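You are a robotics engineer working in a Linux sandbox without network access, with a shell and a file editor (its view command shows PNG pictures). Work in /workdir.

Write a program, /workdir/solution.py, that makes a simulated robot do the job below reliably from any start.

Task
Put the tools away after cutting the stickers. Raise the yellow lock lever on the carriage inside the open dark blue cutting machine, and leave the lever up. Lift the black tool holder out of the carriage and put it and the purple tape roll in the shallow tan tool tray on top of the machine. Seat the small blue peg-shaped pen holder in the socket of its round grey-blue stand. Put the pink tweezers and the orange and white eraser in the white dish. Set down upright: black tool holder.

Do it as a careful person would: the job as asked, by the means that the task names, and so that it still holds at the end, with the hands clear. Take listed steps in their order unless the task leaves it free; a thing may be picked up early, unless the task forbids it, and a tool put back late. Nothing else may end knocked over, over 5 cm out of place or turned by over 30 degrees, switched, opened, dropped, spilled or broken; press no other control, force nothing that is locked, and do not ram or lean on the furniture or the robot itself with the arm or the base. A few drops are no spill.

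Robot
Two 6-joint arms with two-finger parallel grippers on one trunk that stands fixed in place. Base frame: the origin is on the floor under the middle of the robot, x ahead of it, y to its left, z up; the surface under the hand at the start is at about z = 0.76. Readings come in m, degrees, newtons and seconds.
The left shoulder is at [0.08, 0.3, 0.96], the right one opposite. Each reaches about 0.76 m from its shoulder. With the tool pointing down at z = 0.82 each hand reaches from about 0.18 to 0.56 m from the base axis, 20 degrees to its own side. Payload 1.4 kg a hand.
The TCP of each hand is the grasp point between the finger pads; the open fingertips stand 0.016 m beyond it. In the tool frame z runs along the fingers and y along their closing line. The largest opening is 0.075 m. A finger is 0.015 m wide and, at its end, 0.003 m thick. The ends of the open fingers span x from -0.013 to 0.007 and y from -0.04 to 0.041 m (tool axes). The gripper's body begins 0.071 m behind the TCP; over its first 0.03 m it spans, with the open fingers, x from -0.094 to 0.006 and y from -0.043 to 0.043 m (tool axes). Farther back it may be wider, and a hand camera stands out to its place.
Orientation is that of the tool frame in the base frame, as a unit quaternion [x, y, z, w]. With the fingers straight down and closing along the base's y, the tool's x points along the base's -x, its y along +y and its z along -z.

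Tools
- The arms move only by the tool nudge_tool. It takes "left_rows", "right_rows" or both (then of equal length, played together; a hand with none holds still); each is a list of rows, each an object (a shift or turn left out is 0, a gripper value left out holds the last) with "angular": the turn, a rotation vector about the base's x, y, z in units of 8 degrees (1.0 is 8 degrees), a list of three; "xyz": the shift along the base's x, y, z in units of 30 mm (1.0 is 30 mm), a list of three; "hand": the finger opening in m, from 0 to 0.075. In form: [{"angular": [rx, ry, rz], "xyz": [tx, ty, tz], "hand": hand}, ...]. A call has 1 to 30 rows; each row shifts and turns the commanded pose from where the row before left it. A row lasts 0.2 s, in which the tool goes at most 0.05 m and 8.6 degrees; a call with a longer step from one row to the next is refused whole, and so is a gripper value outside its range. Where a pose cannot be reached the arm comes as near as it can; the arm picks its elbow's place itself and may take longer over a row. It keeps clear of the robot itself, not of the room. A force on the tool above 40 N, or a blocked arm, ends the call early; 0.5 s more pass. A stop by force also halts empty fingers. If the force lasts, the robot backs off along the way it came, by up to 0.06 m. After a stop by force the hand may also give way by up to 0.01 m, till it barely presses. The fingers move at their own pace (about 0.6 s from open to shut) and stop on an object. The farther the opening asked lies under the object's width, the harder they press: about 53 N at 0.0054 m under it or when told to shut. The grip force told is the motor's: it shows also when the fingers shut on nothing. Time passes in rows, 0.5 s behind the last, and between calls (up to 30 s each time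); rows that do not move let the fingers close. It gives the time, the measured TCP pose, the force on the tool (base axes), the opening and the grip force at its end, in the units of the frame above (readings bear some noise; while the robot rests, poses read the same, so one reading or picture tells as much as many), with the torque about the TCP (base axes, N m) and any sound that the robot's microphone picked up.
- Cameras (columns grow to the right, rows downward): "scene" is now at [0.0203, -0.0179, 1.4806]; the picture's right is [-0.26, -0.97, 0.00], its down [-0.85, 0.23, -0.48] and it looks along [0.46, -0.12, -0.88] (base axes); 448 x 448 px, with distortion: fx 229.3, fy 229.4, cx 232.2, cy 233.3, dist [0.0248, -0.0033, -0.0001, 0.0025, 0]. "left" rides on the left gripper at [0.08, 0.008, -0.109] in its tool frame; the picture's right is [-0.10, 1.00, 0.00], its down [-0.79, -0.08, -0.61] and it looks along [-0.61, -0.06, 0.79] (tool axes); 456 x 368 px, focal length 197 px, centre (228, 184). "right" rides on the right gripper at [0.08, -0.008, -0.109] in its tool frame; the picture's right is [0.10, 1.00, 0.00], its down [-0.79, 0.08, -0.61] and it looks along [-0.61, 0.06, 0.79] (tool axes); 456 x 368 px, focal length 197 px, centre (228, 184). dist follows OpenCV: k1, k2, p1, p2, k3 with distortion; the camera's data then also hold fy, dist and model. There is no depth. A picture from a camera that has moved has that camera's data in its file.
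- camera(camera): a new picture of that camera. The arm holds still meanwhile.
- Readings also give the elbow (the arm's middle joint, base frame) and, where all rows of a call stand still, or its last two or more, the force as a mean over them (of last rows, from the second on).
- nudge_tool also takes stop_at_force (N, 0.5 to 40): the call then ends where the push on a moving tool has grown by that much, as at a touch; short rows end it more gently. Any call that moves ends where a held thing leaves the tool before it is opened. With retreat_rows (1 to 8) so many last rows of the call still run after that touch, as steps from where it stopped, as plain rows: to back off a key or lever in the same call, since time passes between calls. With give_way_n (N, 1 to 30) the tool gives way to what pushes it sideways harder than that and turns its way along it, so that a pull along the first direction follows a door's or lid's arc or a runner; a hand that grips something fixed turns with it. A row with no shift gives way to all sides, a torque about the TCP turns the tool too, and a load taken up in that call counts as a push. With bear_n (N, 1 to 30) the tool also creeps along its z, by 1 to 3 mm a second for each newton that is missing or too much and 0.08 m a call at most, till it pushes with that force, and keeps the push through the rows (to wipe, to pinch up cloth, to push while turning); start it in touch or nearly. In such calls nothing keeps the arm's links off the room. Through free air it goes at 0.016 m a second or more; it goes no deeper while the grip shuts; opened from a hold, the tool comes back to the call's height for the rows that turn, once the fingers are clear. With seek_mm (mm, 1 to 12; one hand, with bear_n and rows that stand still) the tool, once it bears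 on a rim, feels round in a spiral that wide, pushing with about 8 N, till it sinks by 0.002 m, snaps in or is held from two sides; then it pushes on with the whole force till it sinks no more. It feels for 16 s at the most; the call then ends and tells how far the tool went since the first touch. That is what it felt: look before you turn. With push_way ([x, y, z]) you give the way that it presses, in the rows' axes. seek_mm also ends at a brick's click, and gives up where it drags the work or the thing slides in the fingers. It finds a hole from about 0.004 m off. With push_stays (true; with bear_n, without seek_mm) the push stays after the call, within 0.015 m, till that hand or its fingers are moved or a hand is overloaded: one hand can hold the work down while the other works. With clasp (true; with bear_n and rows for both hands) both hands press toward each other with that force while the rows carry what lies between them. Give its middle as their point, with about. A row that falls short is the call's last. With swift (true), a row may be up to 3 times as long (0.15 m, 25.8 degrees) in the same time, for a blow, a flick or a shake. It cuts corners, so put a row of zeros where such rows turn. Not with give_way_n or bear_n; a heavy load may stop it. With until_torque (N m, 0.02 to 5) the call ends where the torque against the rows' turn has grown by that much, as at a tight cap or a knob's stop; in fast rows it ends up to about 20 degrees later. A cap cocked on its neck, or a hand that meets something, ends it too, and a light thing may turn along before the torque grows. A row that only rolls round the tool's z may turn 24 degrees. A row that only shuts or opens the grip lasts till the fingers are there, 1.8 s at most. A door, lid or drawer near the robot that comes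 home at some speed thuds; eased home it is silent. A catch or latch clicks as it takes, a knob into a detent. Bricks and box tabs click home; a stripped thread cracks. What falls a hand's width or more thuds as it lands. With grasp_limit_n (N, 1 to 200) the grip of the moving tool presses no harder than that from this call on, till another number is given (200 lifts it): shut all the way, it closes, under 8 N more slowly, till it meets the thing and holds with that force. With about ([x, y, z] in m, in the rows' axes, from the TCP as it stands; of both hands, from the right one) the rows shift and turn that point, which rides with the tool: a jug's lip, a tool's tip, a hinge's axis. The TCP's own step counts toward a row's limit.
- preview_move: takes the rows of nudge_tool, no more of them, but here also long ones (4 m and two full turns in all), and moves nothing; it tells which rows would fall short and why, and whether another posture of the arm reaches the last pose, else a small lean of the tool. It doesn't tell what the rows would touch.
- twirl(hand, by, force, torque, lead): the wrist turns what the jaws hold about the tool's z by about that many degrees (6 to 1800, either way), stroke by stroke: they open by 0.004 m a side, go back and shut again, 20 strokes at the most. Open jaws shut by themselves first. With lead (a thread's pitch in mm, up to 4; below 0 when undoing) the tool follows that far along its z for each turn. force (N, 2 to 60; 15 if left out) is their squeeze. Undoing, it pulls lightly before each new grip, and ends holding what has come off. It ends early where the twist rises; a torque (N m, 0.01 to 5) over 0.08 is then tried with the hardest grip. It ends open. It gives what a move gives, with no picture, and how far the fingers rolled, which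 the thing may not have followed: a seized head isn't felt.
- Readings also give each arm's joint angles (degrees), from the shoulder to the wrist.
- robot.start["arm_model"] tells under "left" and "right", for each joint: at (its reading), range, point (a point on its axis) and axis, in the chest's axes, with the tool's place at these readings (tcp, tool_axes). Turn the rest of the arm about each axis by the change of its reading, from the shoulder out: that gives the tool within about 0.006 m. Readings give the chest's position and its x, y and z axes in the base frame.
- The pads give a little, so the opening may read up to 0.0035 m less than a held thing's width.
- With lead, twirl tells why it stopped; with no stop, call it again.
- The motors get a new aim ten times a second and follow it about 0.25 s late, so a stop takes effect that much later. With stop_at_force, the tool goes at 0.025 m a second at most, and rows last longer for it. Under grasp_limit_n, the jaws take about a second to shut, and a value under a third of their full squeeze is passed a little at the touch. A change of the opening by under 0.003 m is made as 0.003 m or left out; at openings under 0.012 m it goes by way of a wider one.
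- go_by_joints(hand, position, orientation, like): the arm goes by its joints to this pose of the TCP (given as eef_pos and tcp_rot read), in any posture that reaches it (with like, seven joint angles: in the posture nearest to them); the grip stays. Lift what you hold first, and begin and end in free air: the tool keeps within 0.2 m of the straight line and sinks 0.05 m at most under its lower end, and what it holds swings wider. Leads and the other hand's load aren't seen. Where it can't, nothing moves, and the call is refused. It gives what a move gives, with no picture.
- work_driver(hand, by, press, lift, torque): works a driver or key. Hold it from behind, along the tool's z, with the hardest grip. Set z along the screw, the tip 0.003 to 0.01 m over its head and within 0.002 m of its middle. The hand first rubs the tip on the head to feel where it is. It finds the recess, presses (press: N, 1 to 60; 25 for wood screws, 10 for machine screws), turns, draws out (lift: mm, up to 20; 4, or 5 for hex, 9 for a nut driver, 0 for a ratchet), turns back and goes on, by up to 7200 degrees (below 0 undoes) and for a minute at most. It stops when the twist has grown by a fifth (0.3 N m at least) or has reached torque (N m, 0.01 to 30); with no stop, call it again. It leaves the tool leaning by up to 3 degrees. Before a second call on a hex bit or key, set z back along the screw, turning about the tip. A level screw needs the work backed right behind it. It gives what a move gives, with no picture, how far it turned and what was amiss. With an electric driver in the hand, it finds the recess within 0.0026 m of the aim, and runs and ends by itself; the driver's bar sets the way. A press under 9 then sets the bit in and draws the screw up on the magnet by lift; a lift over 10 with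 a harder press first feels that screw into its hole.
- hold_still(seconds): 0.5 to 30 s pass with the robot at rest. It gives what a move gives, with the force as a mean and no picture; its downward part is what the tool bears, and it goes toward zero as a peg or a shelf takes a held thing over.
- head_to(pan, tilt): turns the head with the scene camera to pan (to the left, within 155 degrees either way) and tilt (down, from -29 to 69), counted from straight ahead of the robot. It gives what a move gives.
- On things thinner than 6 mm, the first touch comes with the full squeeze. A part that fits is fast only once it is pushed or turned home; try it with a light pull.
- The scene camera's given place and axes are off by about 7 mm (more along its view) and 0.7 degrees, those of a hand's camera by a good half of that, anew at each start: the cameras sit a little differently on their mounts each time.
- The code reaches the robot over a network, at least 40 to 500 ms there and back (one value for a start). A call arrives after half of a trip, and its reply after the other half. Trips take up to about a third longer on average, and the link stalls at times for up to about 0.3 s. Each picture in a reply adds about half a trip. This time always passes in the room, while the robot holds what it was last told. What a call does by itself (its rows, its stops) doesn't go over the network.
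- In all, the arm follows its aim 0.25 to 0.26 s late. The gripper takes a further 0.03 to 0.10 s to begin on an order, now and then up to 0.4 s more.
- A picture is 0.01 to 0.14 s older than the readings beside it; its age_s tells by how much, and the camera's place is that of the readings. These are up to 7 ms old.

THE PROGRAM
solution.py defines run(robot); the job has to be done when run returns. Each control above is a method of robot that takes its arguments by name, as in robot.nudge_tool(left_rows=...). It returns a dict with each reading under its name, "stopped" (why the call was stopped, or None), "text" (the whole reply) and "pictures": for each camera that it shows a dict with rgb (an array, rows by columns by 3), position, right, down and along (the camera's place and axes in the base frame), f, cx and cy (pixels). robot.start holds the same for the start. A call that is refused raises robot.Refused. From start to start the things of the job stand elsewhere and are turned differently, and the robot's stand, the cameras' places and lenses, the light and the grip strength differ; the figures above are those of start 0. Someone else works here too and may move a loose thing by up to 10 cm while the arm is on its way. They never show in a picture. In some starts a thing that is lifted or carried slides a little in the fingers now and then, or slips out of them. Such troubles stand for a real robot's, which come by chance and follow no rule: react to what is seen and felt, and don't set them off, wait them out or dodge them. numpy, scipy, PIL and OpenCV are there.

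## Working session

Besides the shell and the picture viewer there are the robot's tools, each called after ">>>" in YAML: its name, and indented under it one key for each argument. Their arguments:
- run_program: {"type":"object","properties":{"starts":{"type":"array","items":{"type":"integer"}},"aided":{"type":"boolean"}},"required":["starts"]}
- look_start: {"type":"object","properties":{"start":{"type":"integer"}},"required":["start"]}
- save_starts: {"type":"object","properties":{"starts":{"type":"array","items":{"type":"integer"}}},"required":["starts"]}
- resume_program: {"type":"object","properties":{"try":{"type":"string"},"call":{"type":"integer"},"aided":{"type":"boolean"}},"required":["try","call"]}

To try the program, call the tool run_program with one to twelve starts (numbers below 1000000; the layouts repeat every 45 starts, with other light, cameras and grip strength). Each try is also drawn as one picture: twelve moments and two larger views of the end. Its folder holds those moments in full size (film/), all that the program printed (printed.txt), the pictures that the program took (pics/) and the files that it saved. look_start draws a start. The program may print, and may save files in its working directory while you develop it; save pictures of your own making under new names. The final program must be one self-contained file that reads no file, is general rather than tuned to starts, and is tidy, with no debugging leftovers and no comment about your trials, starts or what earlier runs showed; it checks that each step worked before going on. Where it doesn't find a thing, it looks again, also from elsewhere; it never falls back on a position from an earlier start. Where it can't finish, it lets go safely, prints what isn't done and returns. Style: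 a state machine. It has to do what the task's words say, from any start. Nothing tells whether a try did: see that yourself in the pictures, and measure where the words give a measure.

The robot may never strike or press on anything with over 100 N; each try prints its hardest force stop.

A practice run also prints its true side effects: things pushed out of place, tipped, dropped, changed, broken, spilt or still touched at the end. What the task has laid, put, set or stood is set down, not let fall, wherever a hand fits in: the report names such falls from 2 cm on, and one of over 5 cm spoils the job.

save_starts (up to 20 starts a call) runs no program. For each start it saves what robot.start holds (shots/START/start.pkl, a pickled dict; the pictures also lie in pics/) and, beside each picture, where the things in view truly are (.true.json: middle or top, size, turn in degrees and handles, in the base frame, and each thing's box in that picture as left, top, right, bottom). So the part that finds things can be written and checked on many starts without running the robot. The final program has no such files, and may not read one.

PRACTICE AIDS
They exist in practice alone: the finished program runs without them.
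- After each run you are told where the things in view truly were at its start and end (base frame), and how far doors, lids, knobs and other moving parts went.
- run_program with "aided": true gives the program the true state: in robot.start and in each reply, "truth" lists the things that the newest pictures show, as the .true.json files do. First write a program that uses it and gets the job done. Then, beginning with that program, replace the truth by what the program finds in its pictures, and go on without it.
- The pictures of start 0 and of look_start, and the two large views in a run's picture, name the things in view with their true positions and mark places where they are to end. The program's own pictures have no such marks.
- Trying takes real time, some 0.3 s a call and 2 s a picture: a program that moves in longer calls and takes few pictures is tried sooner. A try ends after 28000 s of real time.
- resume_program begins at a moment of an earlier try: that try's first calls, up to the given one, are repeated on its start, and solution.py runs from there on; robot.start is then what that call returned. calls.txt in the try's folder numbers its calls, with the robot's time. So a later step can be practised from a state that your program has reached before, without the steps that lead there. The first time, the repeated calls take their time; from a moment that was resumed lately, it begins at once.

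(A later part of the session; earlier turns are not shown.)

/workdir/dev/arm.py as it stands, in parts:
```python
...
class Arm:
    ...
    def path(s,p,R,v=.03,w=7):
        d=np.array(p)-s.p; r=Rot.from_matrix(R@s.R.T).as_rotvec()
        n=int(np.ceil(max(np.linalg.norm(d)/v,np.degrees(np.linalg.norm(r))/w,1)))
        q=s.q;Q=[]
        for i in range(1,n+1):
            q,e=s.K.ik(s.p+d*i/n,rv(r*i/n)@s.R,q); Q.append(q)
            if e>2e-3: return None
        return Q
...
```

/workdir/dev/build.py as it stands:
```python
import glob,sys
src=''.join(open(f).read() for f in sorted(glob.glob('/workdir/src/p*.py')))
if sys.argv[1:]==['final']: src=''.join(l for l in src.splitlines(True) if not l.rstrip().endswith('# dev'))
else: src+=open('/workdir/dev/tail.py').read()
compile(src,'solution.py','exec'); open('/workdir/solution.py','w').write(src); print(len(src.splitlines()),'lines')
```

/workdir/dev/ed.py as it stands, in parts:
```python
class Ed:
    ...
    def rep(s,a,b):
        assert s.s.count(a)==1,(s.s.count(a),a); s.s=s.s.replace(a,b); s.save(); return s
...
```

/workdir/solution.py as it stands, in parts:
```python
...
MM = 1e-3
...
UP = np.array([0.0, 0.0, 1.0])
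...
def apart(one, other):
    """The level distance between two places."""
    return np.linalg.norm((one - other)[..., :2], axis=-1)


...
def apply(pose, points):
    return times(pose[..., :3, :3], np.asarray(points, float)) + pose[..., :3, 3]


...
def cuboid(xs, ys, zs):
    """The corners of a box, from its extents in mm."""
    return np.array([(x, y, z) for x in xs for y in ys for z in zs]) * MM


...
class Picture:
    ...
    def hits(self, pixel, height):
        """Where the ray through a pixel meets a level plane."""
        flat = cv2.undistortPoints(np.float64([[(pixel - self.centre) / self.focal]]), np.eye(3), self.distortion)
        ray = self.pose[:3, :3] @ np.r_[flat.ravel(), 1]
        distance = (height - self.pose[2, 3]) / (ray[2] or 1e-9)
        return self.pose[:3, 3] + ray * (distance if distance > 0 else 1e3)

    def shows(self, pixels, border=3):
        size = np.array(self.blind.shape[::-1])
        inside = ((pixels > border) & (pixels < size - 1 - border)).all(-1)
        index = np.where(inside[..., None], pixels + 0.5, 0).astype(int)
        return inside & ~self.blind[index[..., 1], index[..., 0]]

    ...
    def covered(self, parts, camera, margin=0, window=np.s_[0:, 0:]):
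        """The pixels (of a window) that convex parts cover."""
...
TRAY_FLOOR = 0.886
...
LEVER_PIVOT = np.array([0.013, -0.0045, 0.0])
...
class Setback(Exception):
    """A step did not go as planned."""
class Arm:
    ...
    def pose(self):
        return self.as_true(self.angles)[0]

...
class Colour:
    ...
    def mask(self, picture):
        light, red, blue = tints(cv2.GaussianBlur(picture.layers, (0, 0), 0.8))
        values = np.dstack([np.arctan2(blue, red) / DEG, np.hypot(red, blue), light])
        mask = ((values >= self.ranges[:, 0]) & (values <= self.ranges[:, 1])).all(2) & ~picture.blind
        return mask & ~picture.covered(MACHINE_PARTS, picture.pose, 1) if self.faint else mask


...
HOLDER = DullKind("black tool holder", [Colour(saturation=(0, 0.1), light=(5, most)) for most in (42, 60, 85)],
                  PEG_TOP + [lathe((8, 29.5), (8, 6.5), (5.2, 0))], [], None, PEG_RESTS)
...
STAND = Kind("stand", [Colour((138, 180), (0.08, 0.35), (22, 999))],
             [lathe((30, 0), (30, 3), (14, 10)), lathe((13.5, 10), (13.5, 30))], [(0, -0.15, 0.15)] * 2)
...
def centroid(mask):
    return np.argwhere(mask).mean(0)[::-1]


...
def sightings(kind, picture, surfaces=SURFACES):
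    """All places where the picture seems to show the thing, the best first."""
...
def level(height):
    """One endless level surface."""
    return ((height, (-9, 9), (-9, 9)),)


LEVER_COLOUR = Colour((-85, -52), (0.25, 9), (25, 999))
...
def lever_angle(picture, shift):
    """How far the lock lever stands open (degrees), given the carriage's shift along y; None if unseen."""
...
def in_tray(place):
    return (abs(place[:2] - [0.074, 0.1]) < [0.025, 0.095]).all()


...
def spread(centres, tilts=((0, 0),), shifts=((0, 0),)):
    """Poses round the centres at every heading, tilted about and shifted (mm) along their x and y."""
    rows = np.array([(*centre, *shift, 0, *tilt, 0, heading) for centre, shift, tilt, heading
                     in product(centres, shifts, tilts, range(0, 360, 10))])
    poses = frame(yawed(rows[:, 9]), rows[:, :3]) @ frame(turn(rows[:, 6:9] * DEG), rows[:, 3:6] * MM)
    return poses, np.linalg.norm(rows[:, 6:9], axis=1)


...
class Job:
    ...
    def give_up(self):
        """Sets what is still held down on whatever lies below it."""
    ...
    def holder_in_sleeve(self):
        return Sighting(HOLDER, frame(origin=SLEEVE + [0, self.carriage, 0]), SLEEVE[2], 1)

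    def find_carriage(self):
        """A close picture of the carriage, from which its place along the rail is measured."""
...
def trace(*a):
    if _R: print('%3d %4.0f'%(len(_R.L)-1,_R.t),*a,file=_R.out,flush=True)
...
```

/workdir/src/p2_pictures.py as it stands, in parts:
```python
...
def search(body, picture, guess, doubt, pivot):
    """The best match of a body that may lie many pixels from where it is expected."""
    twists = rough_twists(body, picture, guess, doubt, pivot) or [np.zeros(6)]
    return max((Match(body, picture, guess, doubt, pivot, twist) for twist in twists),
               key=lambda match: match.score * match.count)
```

View /workdir/runs/029_start38/film.png

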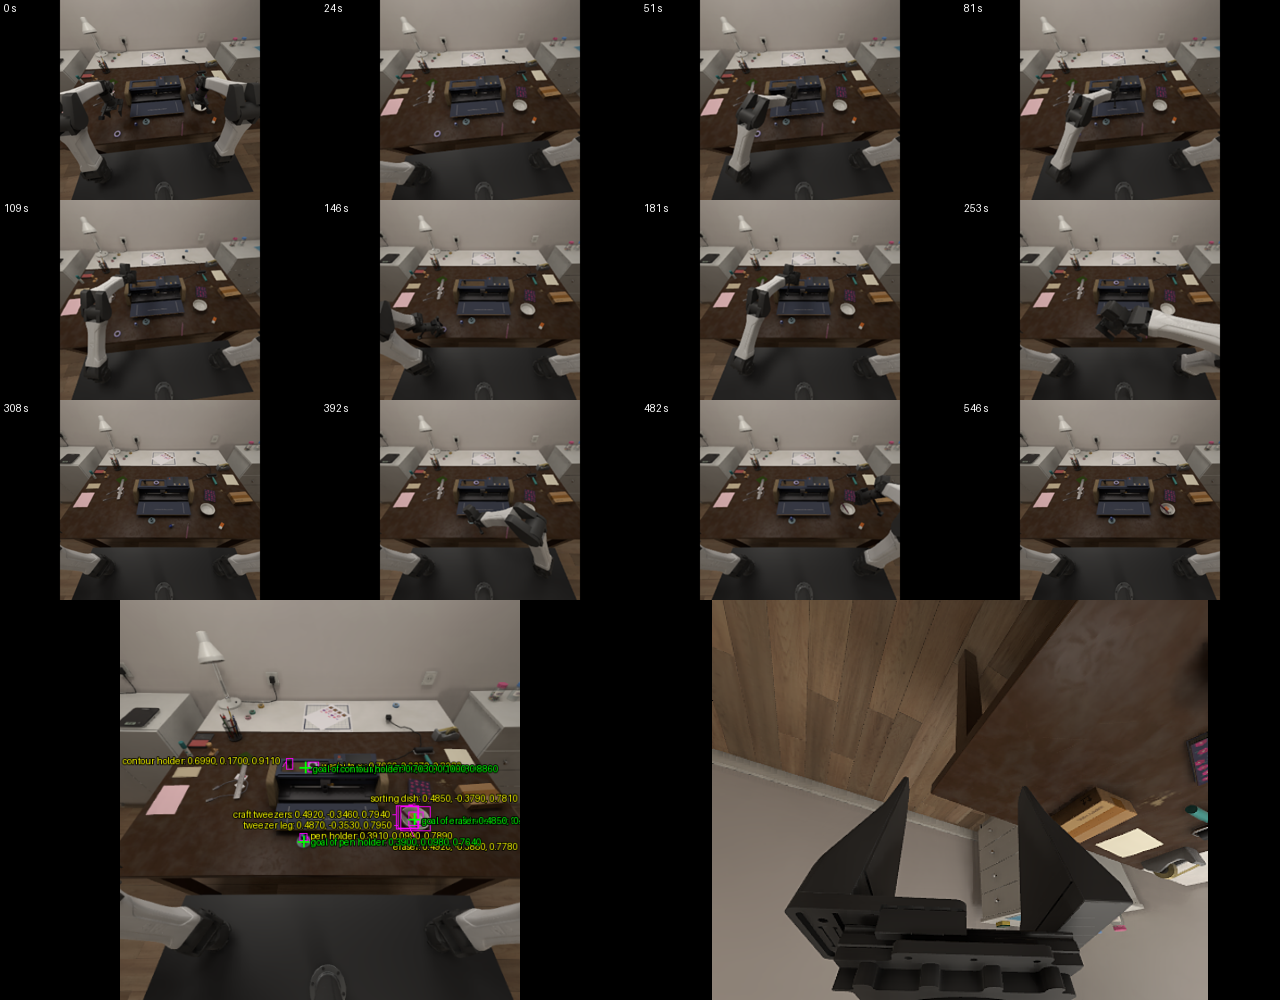

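```bash
cd /workdir && cat > dev/t60.py <<'E'
import glob,re,numpy as np
from collections import defaultdict
R=defaultdict(list)
for f in sorted(glob.glob('runs/02[0-9]_start*/out.txt')):
    hd=lean=None; state=None; seq=[]
    for l in open(f):
        m=re.search(r'travelled (-?\d+)/(-?\d+)',l)
        if m: hd,lean=int(m[1]),int(m[2])
        m=re.search(r'== (\w+)',l)
        if m: state=m[1]
        m=re.search(r'saw (.*?) ([\d.]+)(\*?) .*?(LYING)? err \[\s*(\S+)\s+(\S+?)\s*\]',l)
        if m and m[3] and state in('grasp','seat','approach','carry') and hd is not None:
            e=np.array([float(m[5]),float(m[6])]); c,s=np.cos(np.radians(hd)),np.sin(np.radians(hd))
            if np.hypot(*e)<15: R[(m[1]+('L' if m[4] else ''),state,min(max(lean//12*12,12),48))].append((e@[c,s],e@[-s,c]))
for k in sorted(R):
    a=np.array(R[k])
    if len(a)>=1: print('%-14s %-9s lean>=%2d n=%3d along mean %5.1f sd %4.1f max %4.1f | side mean %5.1f sd %4.1f'%(*k,len(a),a[:,0].mean(),a[:,0].std(),abs(a[:,0]).max(),a[:,1].mean(),a[:,1].std()))
E
python dev/t60.py
```

```text
black tool holder approach  lean>=12 n=  6 along mean  -0.1 sd  0.3 max  0.5 | side mean  -0.8 sd  0.4
black tool holder approach  lean>=24 n=  3 along mean   0.4 sd  0.2 max  0.6 | side mean  -0.1 sd  0.3
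black tool holder approach  lean>=48 n=  2 along mean   0.2 sd  0.2 max  0.5 | side mean  -0.2 sd  0.2
black tool holderL approach  lean>=12 n=  5 along mean  -1.6 sd  1.1 max  2.4 | side mean   0.9 sd  2.0
black tool holderL approach  lean>=24 n=  5 along mean  -6.4 sd  1.3 max  7.9 | side mean  -2.5 sd  0.7
black tool holderL approach  lean>=36 n=  8 along mean  -2.7 sd  1.1 max  4.3 | side mean   2.3 sd  0.4
black tool holderL grasp     lean>=12 n=  2 along mean  -2.0 sd  0.6 max  2.6 | side mean  -0.4 sd  0.9
dish           carry     lean>=12 n= 37 along mean  -0.2 sd  2.3 max  9.4 | side mean  -0.5 sd  1.5
dish           carry     lean>=24 n= 13 along mean   0.7 sd  1.1 max  2.4 | side mean   0.1 sd  1.0
dish           carry     lean>=36 n=  4 along mean   1.4 sd  0.7 max  2.5 | side mean   0.6 sd  0.4
dish           carry     lean>=48 n= 16 along mean   1.5 sd  3.9 max 10.6 | side mean  -0.8 sd  2.5
eraser         approach  lean>=12 n= 50 along mean   1.6 sd  2.0 max  7.2 | side mean   0.3 sd  1.2
eraser         approach  lean>=24 n= 25 along mean   1.9 sd  3.0 max  8.2 | side mean  -0.5 sd  1.2
eraser         approach  lean>=36 n=  3 along mean   1.6 sd  1.0 max  2.3 | side mean   0.7 sd  0.8
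eraser         approach  lean>=48 n=  5 along mean   0.3 sd  2.2 max  2.8 | side mean  -1.2 sd  1.1
eraser         grasp     lean>=12 n= 18 along mean   1.4 sd  3.5 max  8.3 | side mean  -0.7 sd  1.6
eraser         grasp     lean>=24 n= 21 along mean   2.1 sd  3.6 max  9.4 | side mean  -1.1 sd  1.8
eraser         grasp     lean>=36 n=  1 along mean   0.2 sd  0.0 max  0.2 | side mean  -0.5 sd  0.0
eraser         grasp     lean>=48 n=  3 along mean   0.8 sd  2.5 max  4.4 | side mean  -1.9 sd  0.4
pen holder     approach  lean>=12 n= 50 along mean   0.4 sd  0.7 max  3.9 | side mean  -0.1 sd  0.4
pen holder     approach  lean>=24 n= 12 along mean   1.0 sd  0.8 max  2.5 | side mean   0.2 sd  0.8
pen holder     grasp     lean>=12 n= 18 along mean  -0.5 sd  0.7 max  2.0 | side mean  -0.0 sd  0.6
pen holder     grasp     lean>=24 n= 10 along mean   0.8 sd  0.8 max  1.9 | side mean   0.1 sd  0.8
pen holderL    approach  lean>=12 n= 21 along mean  -0.1 sd  1.4 max  3.6 | side mean   0.1 sd  1.2
pen holderL    approach  lean>=24 n=  2 along mean   0.4 sd  0.0 max  0.4 | side mean  -0.4 sd  0.1
pen holderL    approach  lean>=36 n=  1 along mean   4.3 sd  0.0 max  4.3 | side mean   0.6 sd  0.0
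pen holderL    grasp     lean>=12 n=  8 along mean  -1.9 sd  1.5 max  4.4 | side mean  -0.2 sd  1.5
pen holderL    grasp     lean>=24 n=  3 along mean   2.5 sd  1.4 max  4.5 | side mean   0.8 sd  1.4
pen holderL    grasp     lean>=36 n=  1 along mean   6.5 sd  0.0 max  6.5 | side mean  -0.6 sd  0.0
stand          carry     lean>=12 n= 18 along mean   1.0 sd  0.8 max  2.3 | side mean   0.1 sd  0.3
stand          carry     lean>=24 n=  9 along mean   1.4 sd  0.5 max  2.2 | side mean   0.2 sd  0.4
stand          carry     lean>=36 n=  1 along mean  -0.2 sd  0.0 max  0.2 | side mean  -0.5 sd  0.0
stand          carry     lean>=48 n=  5 along mean  -0.8 sd  0.4 max  1.5 | side mean  -0.1 sd  0.5
stand          seat      lean>=12 n= 16 along mean   0.9 sd  0.8 max  2.0 | side mean  -0.0 sd  0.2
stand          seat      lean>=24 n=  9 along mean   1.1 sd  0.5 max  1.8 | side mean   0.1 sd  0.3
stand          seat      lean>=36 n=  1 along mean  -0.8 sd  0.0 max  0.8 | side mean  -0.3 sd  0.0
stand          seat      lean>=48 n=  5 along mean  -1.0 sd  0.4 max  1.8 | side mean   0.0 sd  0.6
tape roll      approach  lean>=12 n= 29 along mean   0.6 sd  0.5 max  1.1 | side mean   0.0 sd  0.6
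tape roll      approach  lean>=24 n= 20 along mean   1.7 sd  2.9 max 12.0 | side mean  -0.3 sd  0.8
tape roll      approach  lean>=36 n= 27 along mean  -0.7 sd  1.7 max  5.0 | side mean   0.7 sd  1.7
tape roll      approach  lean>=48 n=  7 along mean  -1.2 sd  0.9 max  2.9 | side mean   0.4 sd  0.8
tape roll      grasp     lean>=24 n=  4 along mean  -0.2 sd  0.2 max  0.6 | side mean  -0.3 sd  0.7
tape roll      grasp     lean>=36 n= 26 along mean  -0.4 sd  1.7 max  4.0 | side mean   0.5 sd  2.1
tape roll      grasp     lean>=48 n=  6 along mean  -0.6 sd  1.0 max  1.6 | side mean   0.0 sd  0.8
tweezers       approach  lean>=12 n= 66 along mean   0.6 sd  2.1 max  8.4 | side mean   0.1 sd  3.2
tweezers       approach  lean>=24 n= 37 along mean   1.1 sd  2.8 max 10.7 | side mean  -0.0 sd  1.0
tweezers       approach  lean>=36 n=  3 along mean   4.3 sd  2.2 max  7.0 | side mean  -1.4 sd  1.4
tweezers       approach  lean>=48 n=  5 along mean   1.8 sd  0.3 max  2.3 | side mean   0.7 sd  0.5
tweezers       grasp     lean>=12 n= 13 along mean   0.4 sd  1.8 max  5.4 | side mean   0.5 sd  0.8
tweezers       grasp     lean>=24 n= 26 along mean   0.8 sd  1.8 max  4.1 | side mean  -0.4 sd  1.6
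tweezers       grasp     lean>=36 n=  3 along mean   1.1 sd  0.9 max  1.9 | side mean  -1.2 sd  1.5
tweezers       grasp     lean>=48 n=  5 along mean   5.2 sd  1.1 max  6.9 | side mean   1.0 sd  0.8
```

```bash
cd /workdir && for d in runs/0*_start*; do if [ -f $d/out.txt ] && ! grep -q INJECT $d/out.txt; then grep -H "SETBACK" $d/out.txt | sed 's#runs/##; s#/out.txt##' ; fi; done | awk '{k=$0; sub(/^[^S]*SETBACK/,"",k); split($1,a,":"); c[k]++; r[k]=r[k]" "a[1]} END{for(k in c) print c[k], k, substr(r[k],1,150)}' | sort -rn | cut -c1-260; ls -d runs/*_start* | wc -l; awk 'length>120 {print FILENAME": "FNR": "length}' src/*.py
```

```text
35  the left arm can't reach there  014_start12 014_start12 014_start12 014_start12 014_start12 014_start12 014_start12 014_start12 014_start12 014_start12 014_start12 014_start12 014_s
18  there is no way to take the black tool holder  015_start12 015_start12 015_start12 015_start12 015_start12 017_start12 017_start12 017_start12 017_start12 017_start12 017_start12 020_start12 020_s
13  there is no way to take the pen holder  014_start23 014_start23 014_start23 014_start25 015_start2 027_start38 027_start38 027_start38 027_start38 027_start38 027_start38 027_start38 027_st
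13  the right arm can't reach there  014_start2 014_start2 014_start2 014_start2 014_start2 014_start2 014_start26 014_start26 014_start26 020_start26 020_start26 020_start26 020_start26
13  the black tool holder is not where it was  014_start26 014_start26 014_start26 014_start26 014_start26 014_start4 014_start4 014_start4 014_start4 014_start4 015_start12 015_start12 017_start1
12  the stand is not where it was  014_start2 014_start2 014_start2 014_start2 014_start2 014_start2 014_start2 014_start2 014_start2 014_start2 014_start2 014_start2
9  the eraser can't be set down from this grip  014_start26 014_start26 014_start26 014_start26 014_start26 014_start26 014_start26 014_start26 014_start26
8  there is no way to take the tweezers  020_start25 021_start24 021_start24 021_start24 021_start24 021_start24 021_start24 021_start24
6  the tape roll can't be found  014_start25 014_start25 014_start25 014_start25 014_start25 014_start25
6  the eraser is not in the fingers  014_start4 014_start4 014_start4 014_start4 014_start4 014_start4
6  the eraser has been moved  015_start2 015_start2 015_start2 015_start2 020_start2 020_start26
5  there is no way to take the tape roll  014_start12 014_start12 014_start12 015_start12 015_start12
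5  the tweezers is not where it was  014_start26 014_start26 014_start26 014_start26 014_start26
5  the fingers did not get the pen holder  015_start2 015_start25 015_start25 021_start12 029_start38
4  the tweezers has been moved  017_start5 017_start9 018_start15 024_start30
3  the lock lever can't be seen  014_start26 020_start12 021_start12
3  the fingers did not get the eraser  015_start2 015_start2 015_start2
3  the dish does not keep still  020_start26 020_start26 020_start26
2  the pen holder has been moved  015_start25 024_start31
2  the lock lever stands otherwise than thought  020_start12 021_start12
2  the lock lever is not yet at its stop  019_start2 024_start12
2  the fingers did not get the tweezers  021_start24 027_start39
2  the fingers did not get the tape roll  015_start12 015_start12
2  the black tool holder is not in the tray  014_start26 014_start4
2  not all is in the tray  017_start12 017_start8
1  the tweezers is not in the dish  014_start26
1  the tape roll is no longer in the fingers  015_start12
1  the right arm was stopped: stopped in row 8 (right hand): the held thing left the tool; the commanded pose is now the measured one  021_start2
1  the lock lever did not open  015_start12
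1  the lock lever did not move  017_start12
1  the left arm was stopped: stopped in row 6 (left hand): the arm was blocked; the commanded pose is now the measured one  015_start12
1  the left arm was stopped: stopped in row 20 (left hand): the force on the tool passed its limit at 40 N (the readings are from after the stop); the commanded pose is now the measured one  015_start12
1  the left arm was stopped: stopped in row 1 (left hand): the held thing left the tool; the commanded pose is now the measured one  015_start12
1  someone has moved the tweezers  028_start44
1  someone has moved the eraser  028_start23
84
src/p4_arm.py: 184: 134
src/p7_job.py: 432: 163
src/p7_job.py: 478: 121
```

```bash
cd /workdir && cp -r src src_bak7 && cat dev/ed.py && cat > /tmp/e1.py <<'E'
import sys; sys.path.insert(0,'dev')
from ed import Ed
e=Ed(1)
e.rep('from collections import Counter, defaultdict\n','''"""Puts the tools of a sticker cutting machine away.

The head camera finds the machine and the loose things. The hands' cameras then measure, against
the machine's edges, where the hands truly are and where each thing lies. The class Job at the end
is the state machine that does the steps in their order:

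    prepare -> survey -> choose -> unlock
                                -> approach -> extract or grasp -> carry -> seat or set_down -> check

The states hunt, drag and put_aside deal with things that are missing or lie badly. A step that
fails raises a Setback, which leads to recover and, if nothing helps, to give_up.
"""
from collections import Counter, defaultdict
''')
e=Ed(6)
e.rep('''        ys = np.array([0.045, 0.07, 0.1, 0.13, 0.155])
        ys = ys[abs(ys - things[HOLDER].middle[1]) > 0.07] if HOLDER in things else ys
        poses, tilts = spread([(x, y, TRAY_FLOOR) for x in (0.073, 0.066) for y in ys], product([0], range(-40, 1, 8)))
        nearest = apply(poses[:, None], kind.points)[..., 0].min(1)
        costs = (tilts / 12) ** 2 + (np.maximum(0.05 - nearest, 0) / 0.003) ** 2 + ((poses[:, 1, 3] - 0.1) / 0.06) ** 2
''','''        spots = product((0.073, 0.066), (0.045, 0.07, 0.1, 0.13, 0.155), [TRAY_FLOOR])
        poses, tilts = spread(spots, product([0], range(-40, 1, 8)))
        nearest = apply(poses[:, None], kind.points)[..., 0].min(1)
        costs = (tilts / 12) ** 2 + (np.maximum(0.05 - nearest, 0) / 0.003) ** 2 + ((poses[:, 1, 3] - 0.1) / 0.06) ** 2
        if HOLDER in things:
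            costs += 50 * (apart(poses[:, :3, 3], things[HOLDER].middle) < 0.074)
''')
e.rep('''    poses = spread([spot for spot in spots if (apart(others, spot) > 0.1).all()])[0]
''','''    poses = spread(spots)[0]
    taken = (apart(others, poses[:, None, :3, 3]) < 0.1).any(1)
''')
e.rep('''    return poses, (((np.linalg.norm(away, axis=1) - 0.45) / 0.08) ** 2 + 3 * askew ** 2
                   + 8 * np.exp(-(under_camera / 0.07) ** 2).sum(1))
''','''    costs = (((np.linalg.norm(away, axis=1) - 0.45) / 0.08) ** 2 + 3 * askew ** 2
             + 8 * np.exp(-(under_camera / 0.07) ** 2).sum(1))
    return poses, np.where(taken, np.inf, costs)
''')
e.rep('''        poses, tilts = spread([things[STAND].pose[:3, 3] + 4 * MM * UP])
        return poses, tilts
''','''        return spread([things[STAND].pose[:3, 3] + 4 * MM * UP])
''')
e.rep('''    """Poses round the centres at every heading, tilted about and shifted (mm) along their x and y."""''',
'''    """Poses round the centres at every heading, tilted about and shifted (mm) along their x and y; and their tilts."""''')
e=Ed(5)
e.rep('''def lever_stroke(first, last):''','''def lever_place(picture):
    """The middle of the biggest yellow patch along the carriage's rail; None if there is none."""
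    rail = picture.covered([cuboid((-16, 18), (-190, 190), (832, 852))], picture.pose)
    count, labels = cv2.connectedComponents((LEVER_COLOUR.mask(picture) & rail).astype(np.uint8))
    patch = max((labels == label for label in range(1, count)), key=np.sum, default=None)
    return None if patch is None or patch.sum() < 12 else picture.hits(centroid(patch), 0.843)


def lever_stroke(first, last):''')
e=Ed(7)
e.rep('''        angle = lever_angle(self.find_carriage(), self.carriage)
        trace("lever angle", angle)  # dev
        if angle is None:
            raise Setback("the lock lever can't be seen")
''','''        """The lever's angle. If the lever is not in front of the hand, the next try goes to where it shows."""
        picture = self.find_carriage()
        angle = lever_angle(picture, self.carriage)
        trace("lever angle", angle, lever_place(picture))  # dev
        if angle is None:
            place = lever_place(picture)
            if place is not None and abs(place[1] - LEVER_PIVOT[1] - self.carriage) > 0.03:
                self.carriage = place[1] - LEVER_PIVOT[1]
            raise Setback("the lock lever can't be seen")
''')
e.rep('''        if kind is HOLDER:
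            self.things[HOLDER] = self.holder_in_sleeve()
        self.tries''','''        if kind is HOLDER:  # It may never have left the sleeve, where it hardly shows.
            self.things[HOLDER] = self.holder_in_sleeve()
        self.tries''')
e.rep('''            return any(in_tray(seen.middle) and seen.score > 0.5 for seen in sightings(kind, picture, level(TRAY_FLOOR)))
''','''            return any(in_tray(seen.middle) and seen.score > 0.5
                       for seen in sightings(kind, picture, level(TRAY_FLOOR)))
''')
e.rep('except (Setback, self.robot.Refused) as trouble:','except (Setback, self.robot.Refused, np.linalg.LinAlgError) as trouble:')
E
python /tmp/e1.py && python dev/build.py final && awk 'length>120 {print FILENAME": "FNR": "length}' solution.py; python -m pyflakes solution.py 2>&1 | head; grep -n "trace\|note_\|fmt(" solution.py | head
```

```text
class Ed:
    def __init__(s,n):
        import glob; s.p=glob.glob(f'/workdir/src/p{n}_*.py')[0] if isinstance(n,int) else n; s.s=open(s.p).read()
    def rep(s,a,b):
        assert s.s.count(a)==1,(s.s.count(a),a); s.s=s.s.replace(a,b); s.save(); return s
    def between(s,a,b,new):
        i=s.s.index(a); j=s.s.index(b,i) if b else len(s.s); s.s=s.s[:i]+new+s.s[j:]; s.save(); return s
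    def save(s): open(s.p,'w').write(s.s)
1969 lines
python3.13: No module named pyflakes
618:        if match.score < 0.8 or np.trace(doubt[:3, :3]) > DEG ** 2:
```

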